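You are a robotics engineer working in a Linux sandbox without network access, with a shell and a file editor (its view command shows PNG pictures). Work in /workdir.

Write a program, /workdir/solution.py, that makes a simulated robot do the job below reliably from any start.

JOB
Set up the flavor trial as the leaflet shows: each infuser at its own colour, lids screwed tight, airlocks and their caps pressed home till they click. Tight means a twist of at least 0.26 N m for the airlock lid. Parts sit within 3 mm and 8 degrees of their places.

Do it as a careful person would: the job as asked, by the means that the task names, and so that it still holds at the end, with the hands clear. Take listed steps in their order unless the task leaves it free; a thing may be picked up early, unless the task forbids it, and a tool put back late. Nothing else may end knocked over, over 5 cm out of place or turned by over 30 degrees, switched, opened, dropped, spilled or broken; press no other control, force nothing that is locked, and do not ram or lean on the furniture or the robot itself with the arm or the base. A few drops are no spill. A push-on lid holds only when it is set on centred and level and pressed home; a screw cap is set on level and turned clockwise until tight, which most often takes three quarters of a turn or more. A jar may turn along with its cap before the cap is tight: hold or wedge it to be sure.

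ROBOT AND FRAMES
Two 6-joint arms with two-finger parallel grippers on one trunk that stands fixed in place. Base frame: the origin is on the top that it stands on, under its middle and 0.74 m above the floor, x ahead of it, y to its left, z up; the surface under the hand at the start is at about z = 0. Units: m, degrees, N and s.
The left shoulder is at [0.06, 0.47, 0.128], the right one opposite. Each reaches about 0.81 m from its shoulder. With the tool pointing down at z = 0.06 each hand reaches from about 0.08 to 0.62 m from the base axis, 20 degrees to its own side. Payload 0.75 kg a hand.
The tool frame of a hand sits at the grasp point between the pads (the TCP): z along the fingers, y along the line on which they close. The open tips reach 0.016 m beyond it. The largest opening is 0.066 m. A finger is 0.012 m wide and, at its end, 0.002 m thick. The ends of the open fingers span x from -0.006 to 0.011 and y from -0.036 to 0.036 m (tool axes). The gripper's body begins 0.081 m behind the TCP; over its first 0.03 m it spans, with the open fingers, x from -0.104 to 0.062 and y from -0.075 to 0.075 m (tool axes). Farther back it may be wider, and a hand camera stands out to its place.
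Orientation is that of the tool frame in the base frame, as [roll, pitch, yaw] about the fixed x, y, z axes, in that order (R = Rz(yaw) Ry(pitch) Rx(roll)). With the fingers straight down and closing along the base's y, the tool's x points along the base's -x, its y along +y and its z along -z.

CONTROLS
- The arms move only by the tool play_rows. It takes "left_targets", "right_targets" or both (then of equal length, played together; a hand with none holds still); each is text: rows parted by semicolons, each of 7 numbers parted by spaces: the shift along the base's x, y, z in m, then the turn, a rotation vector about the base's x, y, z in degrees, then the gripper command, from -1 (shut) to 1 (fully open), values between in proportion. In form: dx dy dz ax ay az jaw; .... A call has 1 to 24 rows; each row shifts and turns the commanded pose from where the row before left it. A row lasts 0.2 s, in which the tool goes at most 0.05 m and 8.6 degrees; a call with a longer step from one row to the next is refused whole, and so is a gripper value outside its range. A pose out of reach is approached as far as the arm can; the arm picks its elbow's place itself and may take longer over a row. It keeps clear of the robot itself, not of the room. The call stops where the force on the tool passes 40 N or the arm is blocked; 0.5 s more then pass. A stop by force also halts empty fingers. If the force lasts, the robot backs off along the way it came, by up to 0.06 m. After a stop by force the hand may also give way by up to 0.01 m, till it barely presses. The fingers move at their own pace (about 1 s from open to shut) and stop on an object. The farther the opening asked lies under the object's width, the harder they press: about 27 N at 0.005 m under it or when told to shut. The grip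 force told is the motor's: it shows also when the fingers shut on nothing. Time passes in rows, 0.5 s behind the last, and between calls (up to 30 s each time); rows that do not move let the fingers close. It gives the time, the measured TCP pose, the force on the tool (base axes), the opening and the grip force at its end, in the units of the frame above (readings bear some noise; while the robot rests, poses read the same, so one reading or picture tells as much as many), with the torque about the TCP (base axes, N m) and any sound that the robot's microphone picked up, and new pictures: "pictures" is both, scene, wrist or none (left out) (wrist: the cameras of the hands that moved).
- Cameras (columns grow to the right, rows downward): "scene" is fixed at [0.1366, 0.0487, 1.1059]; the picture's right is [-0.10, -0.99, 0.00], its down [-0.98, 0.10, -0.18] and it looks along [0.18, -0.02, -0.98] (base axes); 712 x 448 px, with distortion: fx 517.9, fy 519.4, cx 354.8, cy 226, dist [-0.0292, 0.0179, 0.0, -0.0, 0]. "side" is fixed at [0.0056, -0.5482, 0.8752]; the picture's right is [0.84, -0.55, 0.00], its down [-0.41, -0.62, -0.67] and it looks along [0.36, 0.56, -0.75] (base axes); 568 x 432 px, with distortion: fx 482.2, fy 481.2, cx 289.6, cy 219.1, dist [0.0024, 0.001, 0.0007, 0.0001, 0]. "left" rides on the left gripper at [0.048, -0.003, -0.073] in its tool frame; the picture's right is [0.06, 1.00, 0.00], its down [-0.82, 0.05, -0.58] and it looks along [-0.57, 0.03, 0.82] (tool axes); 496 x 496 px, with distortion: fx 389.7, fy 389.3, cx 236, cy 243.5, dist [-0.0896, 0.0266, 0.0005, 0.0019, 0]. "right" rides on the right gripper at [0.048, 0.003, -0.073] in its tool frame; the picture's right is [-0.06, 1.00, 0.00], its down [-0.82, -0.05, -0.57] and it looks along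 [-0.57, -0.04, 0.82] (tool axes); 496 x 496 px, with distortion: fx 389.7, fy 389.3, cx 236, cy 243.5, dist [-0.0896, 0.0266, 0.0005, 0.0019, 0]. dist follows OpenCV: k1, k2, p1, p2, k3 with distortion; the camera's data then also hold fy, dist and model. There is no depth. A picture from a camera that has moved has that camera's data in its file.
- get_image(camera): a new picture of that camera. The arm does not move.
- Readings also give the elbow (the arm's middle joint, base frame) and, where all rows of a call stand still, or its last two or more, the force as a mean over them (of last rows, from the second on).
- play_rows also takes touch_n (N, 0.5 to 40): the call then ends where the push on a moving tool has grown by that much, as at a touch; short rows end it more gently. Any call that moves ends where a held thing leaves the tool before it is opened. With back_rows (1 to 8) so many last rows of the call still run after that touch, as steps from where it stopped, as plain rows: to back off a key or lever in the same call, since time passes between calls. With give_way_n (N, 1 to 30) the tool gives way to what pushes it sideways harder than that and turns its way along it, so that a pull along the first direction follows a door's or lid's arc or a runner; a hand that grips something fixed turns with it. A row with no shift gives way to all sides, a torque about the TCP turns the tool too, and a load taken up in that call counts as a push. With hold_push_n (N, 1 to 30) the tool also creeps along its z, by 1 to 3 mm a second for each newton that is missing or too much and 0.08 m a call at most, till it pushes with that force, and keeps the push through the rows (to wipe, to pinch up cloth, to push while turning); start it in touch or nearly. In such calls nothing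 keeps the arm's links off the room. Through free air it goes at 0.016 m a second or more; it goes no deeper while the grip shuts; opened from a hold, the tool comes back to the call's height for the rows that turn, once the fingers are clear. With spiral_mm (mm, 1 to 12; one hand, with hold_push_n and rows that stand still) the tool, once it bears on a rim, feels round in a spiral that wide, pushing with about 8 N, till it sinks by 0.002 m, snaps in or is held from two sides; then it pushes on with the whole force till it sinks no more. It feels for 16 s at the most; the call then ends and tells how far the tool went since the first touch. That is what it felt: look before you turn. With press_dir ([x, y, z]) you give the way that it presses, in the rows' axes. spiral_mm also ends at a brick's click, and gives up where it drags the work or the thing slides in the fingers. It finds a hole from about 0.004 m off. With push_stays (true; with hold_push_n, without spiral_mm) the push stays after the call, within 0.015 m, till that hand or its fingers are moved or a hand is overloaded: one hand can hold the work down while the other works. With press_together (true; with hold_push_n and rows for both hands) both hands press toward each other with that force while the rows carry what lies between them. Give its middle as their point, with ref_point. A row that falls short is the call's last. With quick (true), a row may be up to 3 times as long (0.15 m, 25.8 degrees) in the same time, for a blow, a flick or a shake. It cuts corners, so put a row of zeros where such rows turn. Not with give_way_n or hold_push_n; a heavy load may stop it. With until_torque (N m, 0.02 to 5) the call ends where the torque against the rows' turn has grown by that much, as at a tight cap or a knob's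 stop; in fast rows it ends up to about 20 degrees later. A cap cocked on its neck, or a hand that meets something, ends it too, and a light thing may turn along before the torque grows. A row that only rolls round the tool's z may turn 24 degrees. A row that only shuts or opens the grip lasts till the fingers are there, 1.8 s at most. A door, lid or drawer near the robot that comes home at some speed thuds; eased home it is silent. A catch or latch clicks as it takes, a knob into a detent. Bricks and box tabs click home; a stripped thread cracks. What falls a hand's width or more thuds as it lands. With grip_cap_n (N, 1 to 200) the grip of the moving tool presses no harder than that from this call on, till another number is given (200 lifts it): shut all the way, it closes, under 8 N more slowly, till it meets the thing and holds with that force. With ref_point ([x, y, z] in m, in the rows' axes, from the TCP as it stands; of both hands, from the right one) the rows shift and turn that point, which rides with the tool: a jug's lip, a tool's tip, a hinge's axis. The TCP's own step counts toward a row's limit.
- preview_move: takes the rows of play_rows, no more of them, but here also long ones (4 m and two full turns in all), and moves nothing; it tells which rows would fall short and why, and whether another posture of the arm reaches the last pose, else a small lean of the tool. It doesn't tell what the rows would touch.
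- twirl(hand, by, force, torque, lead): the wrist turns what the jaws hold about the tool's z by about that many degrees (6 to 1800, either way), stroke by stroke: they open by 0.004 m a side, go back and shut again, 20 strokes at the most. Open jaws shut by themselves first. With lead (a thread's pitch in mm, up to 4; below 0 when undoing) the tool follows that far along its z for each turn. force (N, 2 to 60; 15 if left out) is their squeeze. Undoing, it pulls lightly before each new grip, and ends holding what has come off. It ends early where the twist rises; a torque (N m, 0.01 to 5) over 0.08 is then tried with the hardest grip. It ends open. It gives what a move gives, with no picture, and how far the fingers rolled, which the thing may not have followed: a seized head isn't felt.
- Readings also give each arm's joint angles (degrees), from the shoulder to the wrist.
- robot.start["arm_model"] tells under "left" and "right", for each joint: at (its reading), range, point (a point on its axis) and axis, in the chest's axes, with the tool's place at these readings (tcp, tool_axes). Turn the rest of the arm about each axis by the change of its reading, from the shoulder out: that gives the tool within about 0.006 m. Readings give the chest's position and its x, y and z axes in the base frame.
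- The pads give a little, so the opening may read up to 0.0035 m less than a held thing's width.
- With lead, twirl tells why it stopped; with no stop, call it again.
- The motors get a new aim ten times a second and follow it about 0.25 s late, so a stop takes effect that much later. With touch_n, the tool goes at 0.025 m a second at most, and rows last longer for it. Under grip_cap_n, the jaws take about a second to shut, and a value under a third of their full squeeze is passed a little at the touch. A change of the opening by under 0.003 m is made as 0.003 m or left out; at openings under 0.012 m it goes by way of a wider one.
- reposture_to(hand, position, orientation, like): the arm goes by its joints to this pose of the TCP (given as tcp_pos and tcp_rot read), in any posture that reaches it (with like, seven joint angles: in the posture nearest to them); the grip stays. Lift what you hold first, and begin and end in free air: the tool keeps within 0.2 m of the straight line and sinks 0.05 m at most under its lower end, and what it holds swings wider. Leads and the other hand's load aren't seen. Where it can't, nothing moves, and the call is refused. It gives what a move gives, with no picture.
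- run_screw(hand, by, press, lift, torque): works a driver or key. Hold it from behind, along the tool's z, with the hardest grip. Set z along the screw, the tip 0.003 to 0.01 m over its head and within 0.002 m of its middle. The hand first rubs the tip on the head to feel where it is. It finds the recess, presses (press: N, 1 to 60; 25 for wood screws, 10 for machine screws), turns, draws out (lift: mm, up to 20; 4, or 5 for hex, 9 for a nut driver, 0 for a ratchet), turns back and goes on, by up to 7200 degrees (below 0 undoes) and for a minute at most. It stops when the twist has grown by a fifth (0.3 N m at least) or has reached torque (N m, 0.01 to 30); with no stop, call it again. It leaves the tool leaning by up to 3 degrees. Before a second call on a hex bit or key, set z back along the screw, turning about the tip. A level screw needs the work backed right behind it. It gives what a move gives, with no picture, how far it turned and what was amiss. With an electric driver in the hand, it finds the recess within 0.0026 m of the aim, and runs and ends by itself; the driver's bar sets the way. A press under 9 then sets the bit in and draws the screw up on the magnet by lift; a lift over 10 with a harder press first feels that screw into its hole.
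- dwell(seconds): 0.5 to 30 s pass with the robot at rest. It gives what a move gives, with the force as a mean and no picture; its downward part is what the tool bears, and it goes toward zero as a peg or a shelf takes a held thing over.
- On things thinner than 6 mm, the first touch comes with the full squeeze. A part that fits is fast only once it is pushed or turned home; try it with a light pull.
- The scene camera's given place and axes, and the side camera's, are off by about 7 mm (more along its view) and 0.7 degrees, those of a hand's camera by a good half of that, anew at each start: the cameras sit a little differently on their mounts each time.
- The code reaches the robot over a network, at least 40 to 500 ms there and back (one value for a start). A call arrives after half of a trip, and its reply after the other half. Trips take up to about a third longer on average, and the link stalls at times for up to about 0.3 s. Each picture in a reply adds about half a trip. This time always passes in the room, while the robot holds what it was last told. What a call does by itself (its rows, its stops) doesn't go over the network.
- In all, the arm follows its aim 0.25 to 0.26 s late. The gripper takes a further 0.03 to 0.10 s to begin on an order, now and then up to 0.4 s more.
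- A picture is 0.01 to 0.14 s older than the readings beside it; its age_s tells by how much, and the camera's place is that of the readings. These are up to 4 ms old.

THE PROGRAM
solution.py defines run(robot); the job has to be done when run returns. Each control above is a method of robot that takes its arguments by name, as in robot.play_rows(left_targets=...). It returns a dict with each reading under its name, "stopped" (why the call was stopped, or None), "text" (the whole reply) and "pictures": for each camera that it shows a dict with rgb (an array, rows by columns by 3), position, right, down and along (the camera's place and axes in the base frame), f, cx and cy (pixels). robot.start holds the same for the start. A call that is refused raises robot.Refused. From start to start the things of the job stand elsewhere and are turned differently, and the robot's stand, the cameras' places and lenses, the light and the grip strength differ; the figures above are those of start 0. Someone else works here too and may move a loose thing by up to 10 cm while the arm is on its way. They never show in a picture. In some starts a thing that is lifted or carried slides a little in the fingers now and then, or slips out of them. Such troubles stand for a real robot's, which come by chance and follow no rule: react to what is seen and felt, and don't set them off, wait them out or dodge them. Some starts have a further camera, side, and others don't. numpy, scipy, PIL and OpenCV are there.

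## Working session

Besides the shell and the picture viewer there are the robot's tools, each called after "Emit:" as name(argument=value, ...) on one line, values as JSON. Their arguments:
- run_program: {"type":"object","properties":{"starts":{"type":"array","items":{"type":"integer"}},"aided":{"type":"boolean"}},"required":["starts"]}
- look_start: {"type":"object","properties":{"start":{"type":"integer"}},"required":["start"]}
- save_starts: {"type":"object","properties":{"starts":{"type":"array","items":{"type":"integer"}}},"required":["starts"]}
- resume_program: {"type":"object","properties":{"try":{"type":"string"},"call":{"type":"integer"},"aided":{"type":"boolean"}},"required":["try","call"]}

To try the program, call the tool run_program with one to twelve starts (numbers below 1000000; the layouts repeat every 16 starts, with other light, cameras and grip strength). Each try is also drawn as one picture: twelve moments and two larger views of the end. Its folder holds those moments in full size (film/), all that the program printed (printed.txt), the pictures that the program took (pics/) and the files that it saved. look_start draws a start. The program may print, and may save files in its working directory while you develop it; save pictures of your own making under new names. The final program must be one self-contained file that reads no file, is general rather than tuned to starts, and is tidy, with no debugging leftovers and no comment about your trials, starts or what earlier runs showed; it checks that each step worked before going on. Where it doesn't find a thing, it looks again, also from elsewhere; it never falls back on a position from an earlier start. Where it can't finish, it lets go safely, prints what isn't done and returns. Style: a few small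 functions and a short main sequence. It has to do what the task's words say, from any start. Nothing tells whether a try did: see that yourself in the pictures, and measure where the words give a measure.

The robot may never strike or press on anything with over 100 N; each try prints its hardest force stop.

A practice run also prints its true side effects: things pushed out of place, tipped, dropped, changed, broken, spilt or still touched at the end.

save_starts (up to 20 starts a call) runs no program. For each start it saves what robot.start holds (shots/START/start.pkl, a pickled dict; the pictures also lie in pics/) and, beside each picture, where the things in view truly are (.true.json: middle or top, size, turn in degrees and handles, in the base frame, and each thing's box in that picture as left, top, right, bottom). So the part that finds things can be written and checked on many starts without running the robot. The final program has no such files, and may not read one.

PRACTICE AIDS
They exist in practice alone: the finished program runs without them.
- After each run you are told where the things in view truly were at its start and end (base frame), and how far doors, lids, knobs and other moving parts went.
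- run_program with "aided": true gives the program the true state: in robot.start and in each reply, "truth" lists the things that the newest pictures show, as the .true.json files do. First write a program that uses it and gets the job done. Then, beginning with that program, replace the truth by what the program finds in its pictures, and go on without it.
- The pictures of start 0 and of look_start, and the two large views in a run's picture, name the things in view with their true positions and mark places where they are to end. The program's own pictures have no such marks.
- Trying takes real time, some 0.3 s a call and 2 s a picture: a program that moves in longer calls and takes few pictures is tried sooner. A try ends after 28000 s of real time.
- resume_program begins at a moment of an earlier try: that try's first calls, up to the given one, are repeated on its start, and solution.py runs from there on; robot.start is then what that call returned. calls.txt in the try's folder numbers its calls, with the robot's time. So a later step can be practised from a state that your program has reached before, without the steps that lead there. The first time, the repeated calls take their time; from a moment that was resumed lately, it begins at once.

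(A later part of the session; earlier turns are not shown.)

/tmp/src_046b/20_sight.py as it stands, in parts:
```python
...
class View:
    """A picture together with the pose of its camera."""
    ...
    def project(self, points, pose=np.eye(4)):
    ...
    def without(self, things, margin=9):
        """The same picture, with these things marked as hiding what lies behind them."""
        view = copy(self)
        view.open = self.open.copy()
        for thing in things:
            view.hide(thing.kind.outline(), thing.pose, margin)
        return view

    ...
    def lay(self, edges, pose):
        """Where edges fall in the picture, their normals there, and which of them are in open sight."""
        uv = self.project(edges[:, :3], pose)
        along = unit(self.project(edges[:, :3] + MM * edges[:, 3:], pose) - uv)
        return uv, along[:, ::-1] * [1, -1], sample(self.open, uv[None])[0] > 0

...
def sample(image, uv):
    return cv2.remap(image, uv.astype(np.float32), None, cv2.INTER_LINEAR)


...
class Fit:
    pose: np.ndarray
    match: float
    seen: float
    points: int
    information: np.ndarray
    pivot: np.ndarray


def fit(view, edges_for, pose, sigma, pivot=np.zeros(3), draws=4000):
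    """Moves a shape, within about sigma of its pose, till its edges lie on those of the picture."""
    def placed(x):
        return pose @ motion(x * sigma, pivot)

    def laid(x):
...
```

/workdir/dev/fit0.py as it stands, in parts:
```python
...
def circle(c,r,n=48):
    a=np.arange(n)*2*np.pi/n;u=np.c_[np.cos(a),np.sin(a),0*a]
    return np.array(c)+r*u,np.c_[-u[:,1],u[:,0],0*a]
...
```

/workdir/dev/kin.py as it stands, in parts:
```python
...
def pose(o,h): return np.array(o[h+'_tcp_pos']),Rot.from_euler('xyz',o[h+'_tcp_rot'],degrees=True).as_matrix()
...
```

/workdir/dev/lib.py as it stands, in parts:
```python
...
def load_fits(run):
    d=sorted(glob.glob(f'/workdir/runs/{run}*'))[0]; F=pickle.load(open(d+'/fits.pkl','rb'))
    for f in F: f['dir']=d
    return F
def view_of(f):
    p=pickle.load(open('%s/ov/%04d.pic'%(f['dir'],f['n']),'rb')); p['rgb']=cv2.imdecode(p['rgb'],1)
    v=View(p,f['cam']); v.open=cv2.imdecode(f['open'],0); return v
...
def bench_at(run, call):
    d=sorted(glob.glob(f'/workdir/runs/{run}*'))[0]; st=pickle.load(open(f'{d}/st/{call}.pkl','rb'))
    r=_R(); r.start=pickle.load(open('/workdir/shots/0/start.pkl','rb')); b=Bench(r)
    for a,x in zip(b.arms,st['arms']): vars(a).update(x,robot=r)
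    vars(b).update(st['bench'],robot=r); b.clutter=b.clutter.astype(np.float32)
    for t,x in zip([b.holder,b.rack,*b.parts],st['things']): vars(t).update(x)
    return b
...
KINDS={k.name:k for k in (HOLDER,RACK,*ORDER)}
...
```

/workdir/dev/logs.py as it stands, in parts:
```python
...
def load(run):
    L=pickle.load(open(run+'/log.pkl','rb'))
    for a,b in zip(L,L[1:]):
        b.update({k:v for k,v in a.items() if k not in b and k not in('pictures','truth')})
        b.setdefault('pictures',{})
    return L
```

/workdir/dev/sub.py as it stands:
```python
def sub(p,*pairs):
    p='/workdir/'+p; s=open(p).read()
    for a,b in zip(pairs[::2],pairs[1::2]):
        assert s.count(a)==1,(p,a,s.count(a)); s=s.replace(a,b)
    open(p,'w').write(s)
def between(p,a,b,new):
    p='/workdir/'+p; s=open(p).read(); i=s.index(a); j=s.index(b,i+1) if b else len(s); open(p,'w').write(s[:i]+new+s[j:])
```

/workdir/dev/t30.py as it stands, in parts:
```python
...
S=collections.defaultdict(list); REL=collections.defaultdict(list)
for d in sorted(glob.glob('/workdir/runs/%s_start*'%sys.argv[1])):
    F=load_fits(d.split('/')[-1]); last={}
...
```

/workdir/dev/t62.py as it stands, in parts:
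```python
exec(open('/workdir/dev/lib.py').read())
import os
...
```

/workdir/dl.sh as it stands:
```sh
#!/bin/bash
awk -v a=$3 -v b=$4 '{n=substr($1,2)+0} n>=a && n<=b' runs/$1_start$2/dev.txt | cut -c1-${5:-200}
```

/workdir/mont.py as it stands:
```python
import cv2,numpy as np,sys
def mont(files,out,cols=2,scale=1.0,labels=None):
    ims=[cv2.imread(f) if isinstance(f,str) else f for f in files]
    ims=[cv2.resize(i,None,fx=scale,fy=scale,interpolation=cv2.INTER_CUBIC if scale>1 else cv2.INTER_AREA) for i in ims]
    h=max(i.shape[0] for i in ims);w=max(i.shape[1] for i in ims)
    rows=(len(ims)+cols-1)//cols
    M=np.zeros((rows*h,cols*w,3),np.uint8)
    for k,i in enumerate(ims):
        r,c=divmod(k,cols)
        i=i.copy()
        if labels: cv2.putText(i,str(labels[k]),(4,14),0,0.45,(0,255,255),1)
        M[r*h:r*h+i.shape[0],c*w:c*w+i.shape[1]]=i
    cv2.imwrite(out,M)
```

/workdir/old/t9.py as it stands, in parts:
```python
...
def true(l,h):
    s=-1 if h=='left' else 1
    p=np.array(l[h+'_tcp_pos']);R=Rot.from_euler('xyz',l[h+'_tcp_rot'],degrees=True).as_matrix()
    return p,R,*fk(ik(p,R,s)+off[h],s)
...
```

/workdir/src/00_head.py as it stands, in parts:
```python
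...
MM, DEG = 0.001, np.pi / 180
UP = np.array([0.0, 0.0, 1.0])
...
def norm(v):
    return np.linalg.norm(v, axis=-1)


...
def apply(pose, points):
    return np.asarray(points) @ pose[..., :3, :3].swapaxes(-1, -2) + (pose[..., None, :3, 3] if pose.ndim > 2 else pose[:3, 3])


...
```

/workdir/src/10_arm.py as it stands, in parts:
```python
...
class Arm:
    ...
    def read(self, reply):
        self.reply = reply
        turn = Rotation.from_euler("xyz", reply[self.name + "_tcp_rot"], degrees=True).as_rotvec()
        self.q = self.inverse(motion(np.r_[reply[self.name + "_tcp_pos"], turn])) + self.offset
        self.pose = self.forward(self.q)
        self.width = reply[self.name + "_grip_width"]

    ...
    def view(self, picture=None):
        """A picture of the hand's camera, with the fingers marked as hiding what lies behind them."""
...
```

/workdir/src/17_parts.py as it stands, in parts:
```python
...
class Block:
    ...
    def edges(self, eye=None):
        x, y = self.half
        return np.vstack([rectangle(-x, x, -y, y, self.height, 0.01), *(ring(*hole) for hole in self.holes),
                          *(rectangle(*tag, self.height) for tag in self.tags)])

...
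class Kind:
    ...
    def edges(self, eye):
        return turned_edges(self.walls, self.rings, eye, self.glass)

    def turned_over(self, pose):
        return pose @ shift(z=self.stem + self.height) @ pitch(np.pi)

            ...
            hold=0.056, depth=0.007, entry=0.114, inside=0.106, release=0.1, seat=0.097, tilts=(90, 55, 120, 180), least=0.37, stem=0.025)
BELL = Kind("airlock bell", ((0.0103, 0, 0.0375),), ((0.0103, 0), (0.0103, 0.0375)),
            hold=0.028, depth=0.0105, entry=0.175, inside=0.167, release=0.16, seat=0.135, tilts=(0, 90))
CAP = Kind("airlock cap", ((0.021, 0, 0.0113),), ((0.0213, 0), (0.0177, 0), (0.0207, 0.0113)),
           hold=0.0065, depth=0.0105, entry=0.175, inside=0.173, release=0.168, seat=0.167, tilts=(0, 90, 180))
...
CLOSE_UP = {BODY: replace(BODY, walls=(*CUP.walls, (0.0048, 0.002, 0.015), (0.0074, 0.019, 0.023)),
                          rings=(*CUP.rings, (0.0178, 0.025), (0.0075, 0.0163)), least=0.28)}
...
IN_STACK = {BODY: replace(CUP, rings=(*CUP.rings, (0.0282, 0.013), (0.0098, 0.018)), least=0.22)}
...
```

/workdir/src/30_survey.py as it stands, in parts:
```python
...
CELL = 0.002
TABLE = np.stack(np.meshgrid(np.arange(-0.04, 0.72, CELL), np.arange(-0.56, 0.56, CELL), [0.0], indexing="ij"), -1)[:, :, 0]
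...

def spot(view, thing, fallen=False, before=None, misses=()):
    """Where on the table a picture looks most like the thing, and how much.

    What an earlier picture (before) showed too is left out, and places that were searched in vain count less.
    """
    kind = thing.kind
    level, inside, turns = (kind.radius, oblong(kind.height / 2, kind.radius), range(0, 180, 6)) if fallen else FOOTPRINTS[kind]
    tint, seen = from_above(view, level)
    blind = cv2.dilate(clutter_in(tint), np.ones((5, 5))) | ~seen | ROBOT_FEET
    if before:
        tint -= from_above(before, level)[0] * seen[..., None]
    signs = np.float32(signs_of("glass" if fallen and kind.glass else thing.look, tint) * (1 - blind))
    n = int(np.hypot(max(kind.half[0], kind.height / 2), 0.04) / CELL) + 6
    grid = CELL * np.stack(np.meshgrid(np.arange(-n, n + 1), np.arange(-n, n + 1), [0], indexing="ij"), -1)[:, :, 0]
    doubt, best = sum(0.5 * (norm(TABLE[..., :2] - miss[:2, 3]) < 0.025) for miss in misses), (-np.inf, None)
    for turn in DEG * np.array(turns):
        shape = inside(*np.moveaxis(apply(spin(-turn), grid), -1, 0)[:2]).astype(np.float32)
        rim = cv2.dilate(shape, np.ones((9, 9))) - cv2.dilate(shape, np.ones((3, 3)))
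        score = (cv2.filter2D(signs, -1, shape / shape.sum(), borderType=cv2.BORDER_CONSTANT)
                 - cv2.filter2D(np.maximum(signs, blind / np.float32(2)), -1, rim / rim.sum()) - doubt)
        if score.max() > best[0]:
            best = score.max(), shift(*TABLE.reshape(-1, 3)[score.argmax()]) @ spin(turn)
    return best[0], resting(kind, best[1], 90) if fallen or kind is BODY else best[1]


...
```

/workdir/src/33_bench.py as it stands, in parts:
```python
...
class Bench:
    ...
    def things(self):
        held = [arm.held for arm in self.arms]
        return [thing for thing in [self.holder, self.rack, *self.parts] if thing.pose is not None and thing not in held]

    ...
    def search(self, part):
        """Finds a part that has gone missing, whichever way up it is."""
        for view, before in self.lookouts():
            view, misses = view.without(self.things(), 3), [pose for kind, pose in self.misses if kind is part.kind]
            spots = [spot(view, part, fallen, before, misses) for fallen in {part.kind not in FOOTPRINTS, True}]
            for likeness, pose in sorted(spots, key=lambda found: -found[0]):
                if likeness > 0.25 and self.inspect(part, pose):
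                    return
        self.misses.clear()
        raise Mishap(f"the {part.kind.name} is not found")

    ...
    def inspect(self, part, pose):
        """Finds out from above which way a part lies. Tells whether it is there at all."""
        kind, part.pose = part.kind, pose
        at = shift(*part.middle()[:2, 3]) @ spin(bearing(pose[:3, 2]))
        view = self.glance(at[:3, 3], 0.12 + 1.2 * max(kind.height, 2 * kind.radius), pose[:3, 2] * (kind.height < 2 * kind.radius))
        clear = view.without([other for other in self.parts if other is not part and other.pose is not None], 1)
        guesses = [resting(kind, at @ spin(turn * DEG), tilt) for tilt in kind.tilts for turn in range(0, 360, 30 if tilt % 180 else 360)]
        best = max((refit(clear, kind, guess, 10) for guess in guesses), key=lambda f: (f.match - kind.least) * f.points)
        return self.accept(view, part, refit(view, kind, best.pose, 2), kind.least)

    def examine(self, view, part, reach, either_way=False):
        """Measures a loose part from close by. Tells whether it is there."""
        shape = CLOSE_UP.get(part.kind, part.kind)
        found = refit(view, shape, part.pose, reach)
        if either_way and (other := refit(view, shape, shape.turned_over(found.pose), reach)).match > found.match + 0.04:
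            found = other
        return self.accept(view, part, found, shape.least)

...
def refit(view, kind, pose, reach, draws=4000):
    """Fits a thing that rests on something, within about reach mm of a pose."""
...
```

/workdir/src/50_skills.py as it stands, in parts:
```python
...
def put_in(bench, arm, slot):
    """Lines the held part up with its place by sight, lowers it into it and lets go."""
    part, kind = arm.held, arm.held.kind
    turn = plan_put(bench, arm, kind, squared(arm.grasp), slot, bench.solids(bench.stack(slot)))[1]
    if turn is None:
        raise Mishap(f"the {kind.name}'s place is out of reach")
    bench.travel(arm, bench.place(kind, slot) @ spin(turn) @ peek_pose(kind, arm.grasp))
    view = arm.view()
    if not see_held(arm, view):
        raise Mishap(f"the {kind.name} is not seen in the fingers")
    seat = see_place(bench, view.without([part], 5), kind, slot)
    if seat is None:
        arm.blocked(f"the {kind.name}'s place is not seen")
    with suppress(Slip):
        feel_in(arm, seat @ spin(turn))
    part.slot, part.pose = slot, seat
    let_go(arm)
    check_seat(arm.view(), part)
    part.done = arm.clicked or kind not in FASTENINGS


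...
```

```bash
cd /workdir && cat > /tmp/e2.py <<'EOF'
exec(open('/workdir/dev/sub.py').read())
sub('src/17_parts.py', '((0.0103, 0), (0.0103, 0.0375)),', '((0.0103, 0), (0.0068, 0), (0.0103, 0.0375)),', 'seat=0.135, tilts=(0, 90))', 'seat=0.135, tilts=(0, 90, 180))', '(0.0177, 0), (0.0207', '(0.019, 0), (0.0207')
EOF
python3 /tmp/e2.py; cat > dev/t63.py <<'EOF'
exec(open('/workdir/dev/lib.py').read())
import os
R={}
for d in sorted(glob.glob('/workdir/runs/%s_start*'%sys.argv[1])):
    F=load_fits(os.path.basename(d)); G=[f for f in F if f['who']=='examine']
    for a,b in zip(G,G[1:]):
        if a['n']!=b['n']: continue
        K=KINDS[a['kind']]; S=CLOSE_UP.get(K,K); v=view_of(a)
        if K in (BELL,CAP): f1=refit(v,S,a['pose'],1,300); f2=refit(v,S,S.turned_over(f1.pose),3,1000); m=[(f.match,f.points) for f in (f1,f2)]
        else: m=[(f['match'],v.lay(S.edges((inv(f['pose'])@v.pose)[:3,3]),f['pose'])[2].sum()) for f in (a,b)]
        t=a['truth']; tt=t['tilt'] if t and norm(np.array(t['centre'])-apply(a['pose'],UP*K.height/2))<.02 else None
        R.setdefault(K.name,[]).append((os.path.basename(d)[9:],a['n'],tt,int(np.arccos(a['pose'][2,2].clip(-1,1))/DEG),m,S.least))
pickle.dump(R,open('/tmp/flip%s.pkl'%sys.argv[1],'wb'))
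EOF
(timeout 550 python3 dev/t63.py 048 & timeout 550 python3 dev/t63.py 049; wait); cat > /tmp/q.py <<'EOF'
import pickle,numpy as np
for run in ('048','049'):
  R=pickle.load(open('/tmp/flip%s.pkl'%run,'rb'))
  for k,L in R.items():
    def ratio(r,c=.7): (m1,n1),(m2,n2)=r[4]; c=c*r[5]; return (m2-c)*n2/((m1-c)*n1)
    L.sort(key=ratio,reverse=True); print(run,k,len(L),' '.join('%s:%d[%s/%d]%.2f'%(*r[:4],ratio(r)) for r in L[:(5 if run=='048' or k not in('airlock bell','airlock cap') else 26)]))
    if k=='airlock cap': print('   down:',' '.join('%s:%d[%s/%d]%.2f'%(*r[:4],ratio(r)) for r in L if r[3]>100))
EOF
python3 /tmp/q.py
```

```text
048 jar 30 106:127[0/0]0.74 100:152[0/0]0.66 105:153[0/0]0.65 111:144[0/0]0.64 99:181[0/0]0.64
048 infuser 30 100:246[0/0]0.35 97:209[0/0]0.32 98:275[0/0]0.26 98:245[0/0]0.25 103:284[0/0]0.24
048 lid 32 106:387[None/0]0.41 105:484[None/0]0.38 111:361[0/0]0.36 100:370[None/0]0.36 100:283[0/0]0.36
048 airlock body 39 104:603[None/90]0.94 106:689[90/90]0.78 96:887[90/89]0.69 103:85[54/54]0.65 97:644[90/89]0.62
048 airlock bell 31 105:781[0/0]0.87 106:825[0/0]0.84 111:737[0/0]0.82 105:719[0/0]0.81 97:767[0/0]0.79
048 airlock cap 30 103:898[0/0]0.83 106:896[None/0]0.81 103:846[None/0]0.78 104:893[None/0]0.72 105:856[None/0]0.71
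   down: 
048 thermometer 10 96:1195[0/0]0.48 98:997[0/0]0.47 105:945[0/0]0.47 103:978[0/0]0.46 104:973[0/0]0.44
049 jar 37 126:171[0/0]0.76 120:149[0/0]0.72 115:174[90/89]0.70 124:147[0/0]0.63 126:118[0/0]0.62
049 infuser 36 120:230[0/0]0.41 123:339[0/0]0.37 118:341[0/0]0.36 124:332[86/85]0.35 117:278[0/0]0.31
049 lid 35 120:541[None/179]0.91 120:576[None/179]0.79 118:624[180/179]0.49 112:397[0/0]0.41 123:462[None/0]0.39
049 airlock body 29 125:938[None/90]1.06 112:733[90/89]0.76 115:797[None/89]0.63 125:955[None/89]0.62 126:718[90/89]0.59
049 airlock bell 40 114:2338[180/0]1.52 114:1353[180/0]1.48 114:2584[180/0]1.45 114:1842[180/0]1.44 114:2090[180/0]1.43 114:1595[180/0]1.38 112:1404[180/0]1.33 114:1112[180/0]1.32 112:926[180/0]1.31 112:1163[180/0]1.31 112:1650[180/0]1.29 112:894[89/90]1.16 114:872[89/90]1.09 118:995[90/90]1.01 118:1012[90/91]1.00 118:1028[90/92]0.99 123:853[0/0]0.95 112:1678[0/0]0.85 120:925[0/0]0.84 115:841[0/0]0.78 118:1051[90/89]0.77 125:1065[0/0]0.75 123:790[0/0]0.75 120:896[0/0]0.74 114:842[0/0]0.73 118:977[90/92]0.72
049 airlock cap 31 118:1820[None/0]1.58 118:2039[None/0]1.53 118:2252[None/0]1.42 118:1195[None/0]1.40 118:1617[None/0]1.15 115:1062[None/0]1.11 118:1404[None/0]1.07 115:1280[None/0]1.03 115:1048[None/179]0.85 118:1181[None/179]0.80 123:1021[0/0]0.76 112:1702[None/0]0.70 123:984[None/0]0.68 125:1109[0/0]0.66 120:1044[None/0]0.65 118:1116[0/0]0.61 118:1080[None/0]0.58 120:1086[None/0]0.56 120:992[0/0]0.55 115:933[0/0]0.55 112:1763[0/0]0.52 112:1740[0/0]0.52 123:1062[None/0]0.51 115:977[None/0]0.51 123:932[0/0]0.51 125:1214[None/0]0.46
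   down: 115:1048[None/179]0.85 118:1181[None/179]0.80
049 thermometer 19 120:1169[None/84]1.24 123:1277[90/82]0.86 123:1147[90/82]0.82 123:1186[90/83]0.78 123:1206[90/83]0.76
```

```bash
cd /workdir && cat > dev/t64.py <<'EOF'
exec(open('/workdir/dev/lib.py').read())
import os
R={}
for d in sorted(glob.glob('/workdir/runs/04[6789]_start*')):
    try: F=load_fits(os.path.basename(d))
    except Exception: continue
    seen=set()
    for f in F:
        if f['who']=='check_seat' and f['n'] not in seen:
            seen.add(f['n']); K=KINDS[f['kind']]; c=UP*K.height/2
            if f['match']>IN_STACK.get(K,K).least: R.setdefault(K.name,[]).append((norm((apply(f['pose'],c)-apply(f['prior'],c))[:2])*1000,(apply(f['pose'],c)-apply(f['prior'],c))[2]*1000,f['match'],os.path.basename(d).replace('_start',':'),f['n']))
for k,L in R.items():
    L.sort(reverse=True); print(k,len(L),'median %.1f'%np.median([l[0] for l in L]),' '.join('%.1f/%.1f/%.2f@%s:%d'%l for l in L[:7]))
    L.sort(key=lambda l:-l[1]); print('     rise',' '.join('%.1f/%.1f/%.2f@%s:%d'%l for l in L[:5]))
EOF
timeout 500 python3 dev/t64.py
```

```text
jar 120 median 0.8 2.4/-1.0/0.48@046:71:160 2.0/-1.5/0.59@047:91:200 1.9/-0.8/0.51@048:106:152 1.8/-0.8/0.48@047:90:107 1.8/-2.1/0.55@047:81:186 1.7/-0.6/0.45@049:115:143 1.6/-0.5/0.56@046:75:140
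     rise 1.1/0.5/0.53@047:92:106 1.0/0.2/0.45@046:67:178 0.8/0.2/0.59@049:118:182 0.7/0.2/0.55@049:118:152 1.1/0.2/0.66@046:65:203
infuser 119 median 0.7 2.1/-0.8/0.77@046:77:242 1.8/0.1/0.72@046:75:313 1.8/1.1/0.61@049:124:250 1.7/-0.8/0.76@047:91:297 1.6/0.1/0.73@049:124:305 1.4/-0.0/0.74@049:125:265 1.3/-1.3/0.68@049:120:314
     rise 0.3/1.7/0.65@046:67:359 0.9/1.7/0.61@047:92:204 0.6/1.3/0.61@047:92:234 0.8/1.3/0.69@046:67:326 0.7/1.3/0.66@048:106:232
lid 457 median 1.5 7.1/1.3/0.45@047:82:349 6.1/0.4/0.77@046:65:359 4.9/3.9/0.77@046:65:337 4.5/-2.0/0.77@046:65:380 4.1/-0.8/0.76@049:112:662 4.1/3.5/0.77@048:97:304 3.8/-1.5/0.79@046:69:944
     rise 1.1/5.7/0.69@046:67:393 2.7/5.6/0.61@046:68:305 1.6/5.2/0.64@047:90:311 0.6/5.2/0.72@049:112:615 0.4/5.2/0.71@047:84:430
airlock body 216 median 1.2 10.2/2.0/0.26@046:67:703 6.7/2.9/0.41@046:67:756 4.8/0.1/0.47@048:104:583 4.7/1.6/0.42@046:79:699 4.4/1.8/0.40@046:79:767 4.3/2.3/0.36@048:96:922 4.3/2.0/0.41@048:106:666
     rise 2.5/4.0/0.50@046:65:720 2.1/3.1/0.44@049:112:816 6.7/2.9/0.41@046:67:756 2.5/2.8/0.44@046:71:620 2.2/2.8/0.49@049:115:778
airlock bell 94 median 1.6 10.8/0.4/0.50@049:112:1671 3.5/0.1/0.68@048:105:802 3.4/0.0/0.66@049:123:873 3.3/-0.1/0.57@046:67:860 3.1/0.2/0.61@046:79:837 3.1/0.2/0.70@046:65:762 3.1/-0.4/0.58@046:77:756
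     rise 0.8/1.3/0.57@047:85:761 1.6/1.0/0.72@047:93:735 0.5/0.9/0.73@049:115:920 2.3/0.9/0.71@049:118:906 2.2/0.9/0.71@047:93:702
airlock cap 171 median 1.2 6.6/1.5/0.65@046:67:935 5.5/1.3/0.58@046:67:983 4.6/1.2/0.68@046:67:893 4.4/-0.3/0.68@048:104:954 4.0/-2.0/0.85@049:115:1300 3.9/0.1/0.72@046:79:946 3.9/-0.2/0.62@048:97:863
     rise 1.4/2.1/0.63@048:105:925 0.2/2.0/0.76@048:106:961 1.2/1.8/0.64@047:94:946 0.1/1.7/0.74@048:100:830 1.8/1.7/0.65@047:86:918
thermometer 24 median 0.7 2.0/0.7/0.66@046:67:1040 1.4/0.1/0.63@048:105:968 1.3/0.6/0.64@048:111:920 1.1/-0.1/0.55@047:94:1089 1.1/0.1/0.55@047:93:920 1.0/1.5/0.51@046:72:934 1.0/1.5/0.52@046:71:1038
     rise 1.0/1.5/0.51@046:72:934 1.0/1.5/0.52@046:71:1038 0.9/1.4/0.63@048:103:1003 0.8/1.2/0.62@048:96:1219 0.5/1.1/0.59@047:86:958
```

```bash
cd /workdir && grep -H "pick_up " runs/04[6789]_start*/dev.txt | grep -v -- "->" | sed 's/runs.//; s/.dev.txt//' | awk '{for(i=1;i<=NF;i++) if($i=="cost") print $(i+1), $0}' | sort -rn | head -30 | cut -c1-170; python3 - <<'EOF'
import glob,json,numpy as np
P={}
for f in glob.glob('/workdir/shots/*/pics/*scene.true.json')+glob.glob('/workdir/shots/*/*scene.true.json'):
    J=json.load(open(f)); T=J if isinstance(J,list) else next(v for v in J.values() if isinstance(v,list))
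    for t in T:
        c=t.get('centre') or t.get('middle')
        if c: P.setdefault(t['name'].split()[-1],[]).append(c)
for k,v in P.items(): v=np.array(v); print(k,len(v),v.min(0),v.max(0))
EOF
```

```text
408.4 049_start120:[1209] pick_up thermometer right slot 3 tilt -90 head 92 open 23 cost 408.4 turn False at [ 666.6 -153.8    8.7]
404.6 049_start120:[1257] pick_up thermometer right slot 3 tilt 90 head -83 open 23 cost 404.6 turn True at [ 661.2 -137.7   17.1]
385.7 049_start115:[1440] pick_up airlock cap right slot 1 tilt 90 head -95 open 51 cost 385.7 turn False at [ 581.5 -114.1   20.3]
383.5 049_start120:[1242] pick_up thermometer right slot 3 tilt -90 head 91 open 23 cost 383.5 turn False at [ 663.6 -141.7   13.4]
367.0 049_start120:[1224] pick_up thermometer right slot 3 tilt 90 head -83 open 23 cost 367.0 turn True at [ 658.7 -151.5   16. ]
287.8 049_start120:[1185] pick_up thermometer right slot 3 tilt 130 head -3 open 23 cost 287.8 turn False at [ 708.5 -235.     9.1]
286.2 049_start120:[1291] pick_up thermometer right slot 3 tilt 110 head 106 open 30 cost 286.2 turn False at [669.9 -57.5   5.8]
188.7 049_start120:[1157] pick_up thermometer right slot 3 tilt 130 head -4 open 23 cost 188.7 turn False at [ 679.5 -247.4    8.3]
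145.9 048_start106:[152] pick_up jar left slot 0 tilt 130 head -151 open 66 cost 145.9 turn False at [164.4 445.5  26.8]
91.1 047_start81:[861] pick_up airlock body right slot 1 tilt -55 head 90 open 44 cost 91.1 turn True at [ 605.3 -505.9   16.8]
40.5 049_start123:[1128] pick_up thermometer left slot 3 tilt -70 head -94 open 23 cost 40.5 turn False at [373.8 -68.    7. ]
38.9 049_start124:[305] pick_up infuser left slot 0 tilt 130 head 40 open 64 cost 38.9 turn False at [500.5 208.1  20. ]
38.1 049_start123:[1230] pick_up thermometer right slot 3 tilt 90 head 83 open 23 cost 38.1 turn True at [374.  -66.4   6. ]
37.6 049_start123:[1213] pick_up thermometer left slot 3 tilt 55 head 90 open 30 cost 37.6 turn False at [375.9 -60.9   5.5]
37.3 049_start123:[1170] pick_up thermometer left slot 3 tilt -55 head -90 open 30 cost 37.3 turn False at [373.7 -69.7   5.4]
35.9 049_start123:[1193] pick_up thermometer left slot 3 tilt 70 head 86 open 23 cost 35.9 turn False at [373.8 -65.3   4.7]
35.1 049_start123:[1154] pick_up thermometer right slot 3 tilt 90 head 82 open 23 cost 35.1 turn True at [373.8 -69.    6.3]
33.4 049_start123:[1262] pick_up thermometer left slot 3 tilt -70 head -93 open 23 cost 33.4 turn False at [373.7 -70.3   5.8]
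32.8 049_start125:[946] pick_up airlock body left slot 0 tilt -70 head -100 open 44 cost 32.8 turn True at [291.8 119.4  18.4]
32.8 049_start125:[910] pick_up airlock body left slot 0 tilt -90 head -89 open 44 cost 32.8 turn True at [293.5 118.2  18. ]
30.7 049_start125:[928] pick_up airlock body left slot 0 tilt 90 head 91 open 44 cost 30.7 turn True at [292.2 117.7  18.5]
29.4 048_start97:[651] pick_up airlock body right slot 1 tilt -70 head 48 open 51 cost 29.4 turn True at [485.9 -68.4  16.7]
27.4 047_start81:[758] pick_up airlock body right slot 1 tilt 90 head -132 open 51 cost 27.4 turn False at [487.2 -68.8  17.2]
24.8 046_start65:[684] pick_up airlock body right slot 1 tilt -70 head 49 open 51 cost 24.8 turn True at [487.4 -70.6  17.2]
22.8 049_start118:[1037] pick_up airlock bell left slot 0 tilt 130 head -1 open 30 cost 22.8 turn False at [-26.1  86.   10.5]
21.6 047_start81:[742] pick_up airlock body right slot 1 tilt -70 head 48 open 51 cost 21.6 turn True at [487.4 -69.5  15.2]
21.1 047_start91:[80] pick_up airlock body left slot None tilt -90 head 72 open 44 cost 21.1 turn False at [368.2  29.2  17.1]
20.9 049_start123:[84] pick_up airlock body left slot None tilt -90 head 71 open 44 cost 20.9 turn False at [368.8  28.3  16.1]
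20.7 048_start97:[632] pick_up airlock body right slot 1 tilt -70 head 48 open 51 cost 20.7 turn True at [486.5 -69.1  14.6]
20.6 046_start75:[79] pick_up airlock body right slot None tilt -70 head 71 open 44 cost 20.6 turn False at [370.   26.9  17. ]
holder 16 [ 0.268 -0.022  0.017] [0.37  0.06  0.017]
jar 48 [ 0.063 -0.09   0.048] [0.596 0.468 0.048]
infuser 48 [0.138 0.205 0.024] [0.584 0.461 0.024]
bell 48 [ 0.025 -0.379  0.019] [0.582 0.095 0.019]
thermometer 16 [ 0.373 -0.106  0.067] [ 0.48  -0.018  0.067]
lid 32 [ 0.055 -0.302  0.011] [ 0.367 -0.134  0.011]
body 32 [ 0.137 -0.226  0.018] [0.534 0.414 0.026]
cap 16 [ 0.1   -0.014  0.006] [0.258 0.262 0.006]
```

```bash
cd /workdir && ./dl.sh 049 120 1100 1300 130 | grep -v "fit refine\|fit accept" | head -90; cat > /tmp/v.py <<'EOF'
exec(open('/workdir/dev/lib.py').read())
import os
ims=[]
for run,pts in (('049_start120',[(.667,-.154),(.708,-.235),(.68,-.247),(.67,-.057)]),('049_start115',[(.581,-.114)])):
    calls=sorted(int(os.path.basename(f)[:-4]) for f in glob.glob('/workdir/runs/%s/st/*.pkl'%run)); b=bench_at(run,calls[-1]); p,c,o=b.bare; v=View(dict(p,rgb=cv2.imdecode(p['rgb'],1)),c)
    im=sample(v.rgb,v.project(TABLE))[...,::-1].copy(); cs=cv2.findContours(np.uint8(b.clutter>0),cv2.RETR_LIST,cv2.CHAIN_APPROX_SIMPLE)[0]; cv2.drawContours(im,cs,-1,(0,0,255),1)
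    for x,y in pts: cv2.circle(im,(int((y+.56)/CELL),int((x+.04)/CELL)),5,(0,255,0),1)
    ims.append(im[::-1,::-1])
cv2.imwrite('/workdir/v/a.png',np.hstack(ims))
EOF
python3 /tmp/v.py
```

```text
[1101] lower -> None s(1.5,0.3,0.2) s(-1.1,-0.4,-2.9) s(-0.3,-0.7,0.2) s(0.5,0.5,-1.8) 176(-1.0,0.3,-1.2|3) 173(-0.7,0.6,0.1|5) 16
[1102]   fit see_held cap 0.75/0.77 moved [-0.2  0.3 -0.2] tilt 0.2
[1106]   fit check_seat cap 0.72/1.00 moved [-0.2 -0.2 -1.3] tilt 0.2
[1106]   fit check_seat cap 0.83/1.00 moved [ 0.4  0.2 -4.2] tilt 6.9
[1106] === advance airlock cap t 2076
[1106] press_home airlock cap slot 2
[1109]   fit check_seat cap 0.70/1.00 moved [-2.1 -0.6 -0.5] tilt 1.0
[1109]   fit check_seat cap 0.78/1.00 moved [-1.7 -0.5 -4.2] tilt 3.7
[1116]    press None [-0.1  0.8  1. ] F [ 8.3 11.9  5.8] Mz 0.11 w 11.9 g 0
[1117]    press 8 [-0.6  0.8  0.6] F [ 5.1  5.5 14.8] Mz 0.12 w 11.9 g 0
[1118]    HEARD ['heard: snap']
[1118]    press 13 [-0.9  0.7 -0.4] F [ 1.5  2.6 15.8] Mz -0.09 w 11.9 g 0
[1120]    press 13 [-1.9 -0.1 20.5] F [ -6.9 -12.1  -5.9] Mz 0.01 w 11.9 g 0
[1120] === advance thermometer t 2096
[1120] pick_up thermometer right slot 3 tilt 12 head 50 open 30 cost 2.0 turn True at [451.9 -64.2  66.1]
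[1123]   fit examine thermometer 0.64/1.00 moved [-2.  -4.8  1.3] tilt 0.2 | err [-0.1 -6.9  0.3] tilt 0
[1128]   fit examine thermometer 0.63/1.00 moved [-0.2 -0.7  0.2] tilt 0.1 | err [-0.3 -7.6  0.6] tilt 0
[1128]   fit examine thermometer 0.44/1.00 moved [3.1 3.5 0.9] tilt 179.9 | err [ 2.7 -4.1  1.5] tilt 0
[1129] reach_in -> [0.9 1.2 0.1] F [2.2 1.3 3.6] Mz -0.07 w 30.0 g 0
[1130] pick_up -> thermometer right slot 3 tilt 12 head 50 open 30 cost 0.5 turn True at [449.7 -69.6  67.6] F [7.4 8.2 7.3] Mz -0
[1132]    HEARD ['heard: thud']
[1133] DROPPED thermometer [ 406.4 -111.   315.2]
[1133] !!! MISHAP dropped on purpose
[1133] === recover
[1139]   fit check_holder holder 0.53/0.43 moved [-0.9  1.  -0.6] tilt 0.0 | err [ 2.4 -2.2 -0.6] tilt 0
[1139]   fit check_holder holder 0.54/0.43 moved [-1.   1.  -0.6] tilt 0.0 | err [ 2.4 -2.2 -0.6] tilt 0
[1139] spot -> holder 0.42 [320.  12.]
[1139]   fit check_holder holder 0.37/1.00 moved [ 0.   0.9 -0.7] tilt 0.0 | err [ 2.  -2.1 -0.7] tilt 0
[1139] === advance thermometer t 2133
[1143]   fit find_thermometer thermometer 0.01/1.00 moved [ 0.1  1.  -0.2] tilt 0.5
[1143]   fit find_thermometer thermometer 0.03/1.00 moved [ 2.2 -0.2  0.2] tilt 0.5
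[1147] spot -> thermometer 0.03 [ 547.9 -153.5] fallen
[1147] spot -> thermometer 0.19 [712.  65.] fallen
[1151] spot -> thermometer 0.69 [ 712.6 -301.5] fallen
[1157]   fit <genexpr> thermometer 0.24/1.00 moved [12.   6.3  0.1] tilt 90.4
[1157]   fit <genexpr> thermometer 0.37/1.00 moved [13.5 21.5  0.3] tilt 90.8
[1157]   fit <genexpr> thermometer 0.38/1.00 moved [12.1 31.7  0.6] tilt 91.0
[1157]   fit <genexpr> thermometer 0.09/1.00 moved [-16.  -14.1   0. ] tilt 89.5
[1157]   fit <genexpr> thermometer 0.17/1.00 moved [12.1  8.6  0.8] tilt 89.6
[1157]   fit <genexpr> thermometer 0.08/1.00 moved [-19.4  -1.7  -0.5] tilt 89.9
[1157]   fit <genexpr> thermometer 0.23/1.00 moved [10.6  7.8  0.3] tilt 88.9
[1157]   fit <genexpr> thermometer 0.45/1.00 moved [21.3 22.6  1. ] tilt 87.7
[1157]   fit <genexpr> thermometer 0.45/1.00 moved [19.7 22.2  1. ] tilt 88.4
[1157]   fit <genexpr> thermometer 0.13/1.00 moved [ -3.3 -32.   -0.3] tilt 91.6
[1157]   fit <genexpr> thermometer 0.22/1.00 moved [ 10.8 -27.4   0.1] tilt 90.0
[1157]   fit <genexpr> thermometer 0.18/1.00 moved [ 12.4 -17.9   0.2] tilt 88.2
[1157]   fit inspect thermometer 0.46/1.00 moved [0.3 0.1 0.3] tilt 87.0
[1157] pick_up thermometer right slot 3 tilt 130 head -4 open 23 cost 188.7 turn False at [ 679.5 -247.4    8.3]
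[1160]   fit examine thermometer 0.41/0.50 moved [ 7.9 16.7  2.2] tilt 83.4
[1163]   fit examine thermometer 0.29/0.71 moved [12.5 -7.   2.2] tilt 82.5
[1169]   fit examine thermometer 0.33/0.57 moved [-0.6  0.2 -0.4] tilt 84.8
[1169]   fit examine thermometer 0.44/0.37 moved [ 0.  -0.   0.1] tilt 95.1
[1169] !!! MISHAP the thermometer does not lie as it seemed
[1169] === recover
[1174]   fit check_holder holder 0.54/0.42 moved [-0.   0.1 -0.5] tilt 0.0 | err [ 2.4 -2.1 -0.5] tilt 0
[1174]   fit check_holder holder 0.54/0.42 moved [-0.   0.1 -0.5] tilt 0.0 | err [ 2.4 -2.1 -0.5] tilt 0
[1174] spot -> holder 0.42 [320.  12.]
[1174]   fit check_holder holder 0.37/1.00 moved [ 0.   0.8 -0.8] tilt 0.0 | err [ 2.  -2.2 -0.8] tilt 0
[1174] === advance thermometer t 2215
[1178]   fit find_thermometer thermometer 0.01/1.00 moved [ 0.4  1.7 -0.3] tilt 0.5
[1178]   fit find_thermometer thermometer 0.02/1.00 moved [ 2.4 -0.4  0.2] tilt 0.6
[1182] spot -> thermometer 0.31 [ 676.6 -296.7] fallen
[1185]   fit <genexpr> thermometer 0.25/1.00 moved [-17.   17.4   0. ] tilt 89.3
[1185]   fit <genexpr> thermometer 0.12/1.00 moved [-10.2  -3.3  -0.3] tilt 89.6
[1185]   fit <genexpr> thermometer 0.24/1.00 moved [28.9 -3.7  0.7] tilt 88.8
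[1185]   fit <genexpr> thermometer 0.36/1.00 moved [28.3 -3.4  0.4] tilt 88.7
[1185]   fit <genexpr> thermometer 0.39/1.00 moved [35.6 -1.7  0.7] tilt 88.0
[1185]   fit <genexpr> thermometer 0.15/1.00 moved [-15.3  22.2  -0.2] tilt 89.4
[1185]   fit <genexpr> thermometer 0.29/1.00 moved [-16.2   5.1  -0.8] tilt 89.5
[1185]   fit <genexpr> thermometer 0.28/1.00 moved [-16.3  13.5  -0.7] tilt 90.6
[1185]   fit <genexpr> thermometer 0.17/1.00 moved [ 5.6 -3.4  0.1] tilt 89.3
[1185]   fit <genexpr> thermometer 0.40/1.00 moved [30.8 -3.   1. ] tilt 87.7
[1185]   fit <genexpr> thermometer 0.43/1.00 moved [37.4 -1.3  1.2] tilt 87.3
[1185]   fit <genexpr> thermometer 0.23/1.00 moved [-18.9   7.7  -0.3] tilt 90.7
[1185]   fit inspect thermometer 0.43/1.00 moved [1.1 0.3 0.9] tilt 85.1
[1185] pick_up thermometer right slot 3 tilt 130 head -3 open 23 cost 287.8 turn False at [ 708.5 -235.     9.1]
[1188]   fit examine thermometer 0.40/0.50 moved [-0.  10.7  1. ] tilt 83.2
[1191]   fit examine thermometer 0.42/0.34 moved [ 1.6 19.7  2.9] tilt 80.1
[1191] !!! MISHAP the thermometer is not where it was
[1191] === recover
[1194]    TEXT ['right hand out of reach, approached as far as the arm can: row 4 (row 4: the arm is stretched; short by 0.015 m a
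[1196]    FELL SHORT park [387.9 461.9 -30.7]
[1198]   fit check_holder holder 0.54/0.42 moved [ 0.   0.1 -0.5] tilt 0.0 | err [ 2.4 -2.1 -0.5] tilt 0
[1198]   fit check_holder holder 0.55/0.41 moved [ 0.   0.1 -0.5] tilt 0.0 | err [ 2.4 -2.1 -0.5] tilt 0
[1198] spot -> holder 0.43 [320.  12.]
[1198]   fit check_holder holder 0.37/1.00 moved [ 0.   0.9 -0.7] tilt 0.0 | err [ 2.  -2.1 -0.7] tilt 0
[1198] === advance thermometer t 2266
[1202]   fit find_thermometer thermometer 0.01/1.00 moved [ 0.4  1.3 -0.2] tilt 0.3
[1202]   fit find_thermometer thermometer 0.03/1.00 moved [ 2.4 -0.3  0.2] tilt 0.6
[1206] spot -> thermometer 0.69 [ 672.6 -218.7] fallen
```

View /workdir/v/a.png

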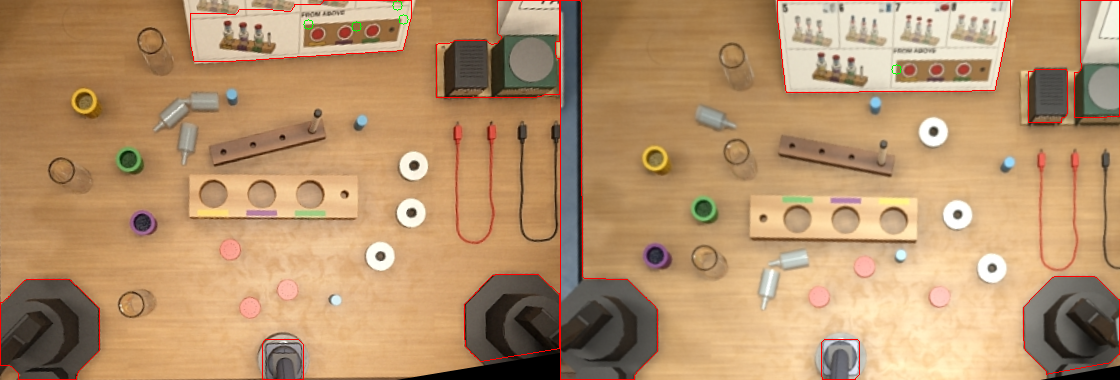

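```bash
cd /workdir && cat > /tmp/e3.py <<'EOF'
exec(open('/workdir/dev/sub.py').read())
sub('src/30_survey.py', 'before=None, misses=()):', 'before=None, doubt=0):',
 'is left out, and places that were searched in vain count less.', 'is left out. Each place counts less by the doubt about it.',
 '''    doubt, best = sum(0.5 * (norm(TABLE[..., :2] - miss[:2, 3]) < 0.025) for miss in misses), (-np.inf, None)
''', '''    best = -np.inf, None
''')
sub('src/33_bench.py', '''            view, misses = view.without(self.things(), 3), [pose for kind, pose in self.misses if kind is part.kind]
            spots = [spot(view, part, fallen, before, misses) for''', '''            view, misses = view.without(self.things(), 3), [pose[:3, 3] for kind, pose in self.misses if kind is part.kind]
            doubt = (self.clutter >= 0) + sum(0.5 * (norm((TABLE - miss)[..., :2]) < 0.025) for miss in misses)
            spots = [spot(view, part, fallen, before, doubt) for''',
 'key=lambda f: (f.match - kind.least) * f.points)', 'key=lambda f: f.evidence(kind.least))',
 '''        if either_way and (other := refit(view, shape, shape.turned_over(found.pose), reach)).match > found.match + 0.04:
            found = other
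''', '''        if either_way:
            other = refit(view, shape, shape.turned_over(found.pose), reach)
            found = other if other.evidence(0.7 * shape.least) > 1.1 * abs(found.evidence(0.7 * shape.least)) else found
''')
sub('src/20_sight.py', '''    pivot: np.ndarray


def fit''', '''    pivot: np.ndarray

    def evidence(self, chance):
        """How much speaks for the fit beyond a match by chance: a fair measure between shapes with many edges and with few."""
        return (self.match - chance) * self.points


def fit''')
EOF
python3 /tmp/e3.py && ./build.sh; ./dl.sh 049 112 268 378 170 | grep -v "fit refine\|fit accept" | head -70
```

```text
1456 solution.py
[276] lower -> None s(1.2,0.4,-0.3) s(0.1,-1.5,3.2) s(0.2,0.5,0.8) 105(0.0,-0.1,0.4|4) 102(0.0,-0.0,0.1|2) 98(-0.2,0.1,0.4|3) 94(-0.8,0.5,-0.3|4) 91(-0.4,-0.1,0.2|4) 87(-
[277]   fit see_held infuser 0.64/0.82 moved [ 0.1 -0.1  0. ] tilt 0.4 | err [-1.4  2.6  1.6] tilt 1
[281]   fit check_seat infuser 0.70/1.00 moved [ 0.2 -1.  -0.2] tilt 0.2 | err [-0.1  1.8  0.3] tilt 0
[281]   fit check_seat infuser 0.72/1.00 moved [ 1.2 -0.1 -5. ] tilt 3.1 | err [ 0.9  2.8 -0.5] tilt 0
[281] === advance infuser t 442
[281] pick_up infuser left slot 2 tilt -12 head -30 open 64 cost 2.4 turn True at [344.  324.   23.5]
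[284]   fit examine infuser 0.82/1.00 moved [-2.3 -0.2  2.3] tilt 0.0 | err [-1.3  0.8  1.8] tilt 0
[287]   fit examine infuser 0.82/1.00 moved [-0.4  0.6 -0.8] tilt 0.1 | err [-1.7  1.5  1. ] tilt 0
[287]   fit examine infuser 0.31/1.00 moved [3.4 3.2 0. ] tilt 179.9 | err [1.6 4.6 1.1] tilt 0
[288] reach_in -> [-0.3 -1.7  0.4] F [ 1.3 -0.8  4.1] Mz -0.08 w 64.2 g 0
[289] pick_up -> infuser left slot 2 tilt -12 head -30 open 64 cost 1.6 turn True at [341.3 324.5  25. ] F [-1.4 -0.8  3.3] Mz 0.02 w 43.5 g 18 grasp off [ 2.3  0.  -1.5]
[293]   fit see_held infuser 0.69/0.82 moved [ 0.2 -0.7  0.2] tilt 0.6 | err [0.6 1.9 1.9] tilt 1
[293]   fit see_place holder 0.68/0.20 moved [ 0.6  0.4 -0.6] tilt 0.0 | err [ 0.5  1.9 -0.6] tilt 0
[293]   fit see_place jar 0.58/1.00 moved [-0.5  0.2  0.5] tilt 0.6 | err [ 1.9  2.  -0.3] tilt 0
[308] lower -> None s(1.4,-0.4,-1.8) s(-0.0,-0.9,-1.0) 105(-0.2,-0.7,-0.4|4) 102(-0.2,-0.4,-0.7|3) 98(-0.5,-0.3,-0.1|3) 94(-0.3,-1.3,1.9|3) 91(-0.3,-1.3,1.7|2) 87(-0.2,-1
[309]   fit see_held infuser 0.66/0.82 moved [ 0.2  0.3 -0.3] tilt 0.0 | err [1.1 2.4 0.7] tilt 1
[313]   fit check_seat infuser 0.76/1.00 moved [-0.5  0.  -0.5] tilt 0.3 | err [ 1.   2.3 -0.6] tilt 0
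[313]   fit check_seat infuser 0.76/1.00 moved [-0.4 -0.  -4.5] tilt 0.8 | err [ 1.1  2.2 -0.6] tilt 0
[313] === advance lid t 487
[313] pick_up lid right slot 2 tilt 0 head -40 open 66 cost 1.7 turn True at [ 234. -248.   11.]
[320]   fit examine lid 0.72/1.00 moved [ 1.3 -1.6  1.4] tilt 0.1 | err [ 3.3 -1.6  1.4] tilt 0
[323]   fit examine lid 0.66/1.00 moved [1.3 0.1 0.4] tilt 0.2 | err [ 4.6 -1.5  1.7] tilt 0
[323]   fit examine lid 0.43/1.00 moved [ 0.   0.1 -4.7] tilt 179.7 | err [ 4.6 -1.4 -3. ] tilt 0
[324] reach_in -> [ 0.7 -0.3  0.7] F [-0.2  1.6  3.8] Mz -0.06 w 65.4 g 0
[325] pick_up -> lid right slot 2 tilt 0 head -40 open 66 cost 1.2 turn True at [ 236.6 -249.5   12.7] F [0.3 2.  1.9] Mz -0.04 w 55.5 g 18 grasp off [2.2 0.  5.8]
[329]   fit see_held lid 0.65/0.90 moved [-0.1 -0.1 -0.6] tilt 0.5 | err [1.  0.6 3.1] tilt 1
[329]   fit see_place holder 0.52/0.06 moved [-1.7 -0.   0.2] tilt 0.0 | err [-1.1  1.8  0.2] tilt 0
[329]   fit see_place infuser 0.73/0.84 moved [-2.  -1.2  1. ] tilt 1.1 | err [0.4 0.6 1. ] tilt 0
[339] lower -> None s(2.6,-1.8,0.3) s(-0.9,1.3,2.4) s(0.3,1.0,2.7) s(-0.2,0.1,3.7) 108(-1.0,0.4,2.0|3) 104(-1.0,0.3,3.0|4) 101(-0.7,0.3,3.1|7) 97(-0.9,0.2,3.7|10) 94(-0.8
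[340]   fit see_held lid 0.65/0.89 moved [-0.7  0.   0.1] tilt 6.1 | err [ 0.6 -0.1  1.3] tilt 6
[342]   fit see_held lid 0.63/0.88 moved [-0.6  0.   0.2] tilt 6.3 | err [-0.1 -0.4  1.4] tilt 6
[349] lower -> None s(-0.3,0.5,0.5) 108(-0.5,1.0,0.6|3) 104(-0.4,1.5,1.1|4) 101(-0.4,1.4,1.1|4) 97(-0.7,1.3,2.9|11) 94(-0.8,1.7,5.1|13)
[350]   fit see_held lid 0.59/0.86 moved [-0.6  0.2  1.4] tilt 6.2 | err [ 0.  -0.2  1.6] tilt 6
[352]   fit see_held lid 0.59/0.86 moved [-0.7  0.2  1.3] tilt 6.5 | err [0.2 0.5 0.2] tilt 6
[352] !!! MISHAP the lid does not go in
[352] === recover
[352] set_down lid
[355]   fit see_held lid 0.70/0.86 moved [ 0.3 -0.1  0.2] tilt 0.3 | err [ 0.3 -1.9  0.1] tilt 1
[366]   fit check_holder holder 0.59/0.42 moved [-0.9 -0.7 -0.3] tilt 0.0 | err [-0.4  1.2 -0.3] tilt 0
[366]   fit check_holder holder 0.59/0.42 moved [-0.9 -0.7 -0.2] tilt 0.0 | err [-0.4  1.2 -0.2] tilt 0
[366] spot -> holder 0.36 [328.  42.]
[366]   fit check_holder holder 0.46/1.00 moved [ 1.9 -1.2 -0.4] tilt 0.0 | err [-0.1  0.8 -0.4] tilt 0
[366] === advance lid t 576
[366] pick_up lid left slot 0 tilt 0 head 40 open 66 cost 1.2 turn True at [120.  80.  11.]
[370]   fit examine lid 0.72/1.00 moved [-1.6  2.8  1.5] tilt 0.1 | err [ 0.4 -0.2  1.5] tilt 0
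[373]   fit examine lid 0.68/1.00 moved [ 0.4  0.9 -1.3] tilt 0.2 | err [0.8 0.7 0.2] tilt 0
[373]   fit examine lid 0.41/1.00 moved [-0.  -0.1 -4.9] tilt 179.8 | err [ 0.8  0.6 -4.8] tilt 0
[374] reach_in -> [ 0.4  1.1 -0.1] F [ 0.6 -1.3  3.5] Mz -0.01 w 63.3 g 0
[375] pick_up -> lid left slot 0 tilt 0 head 40 open 66 cost 0.3 turn True at [118.8  83.7  11.2] F [0.5 1.4 3.3] Mz -0.05 w 55.8 g 19 grasp off [2.3 0.  7.5]
[378] DROPPED lid [118.6  86.8  64.2]
[378] !!! MISHAP dropped on purpose
[378] === recover
```

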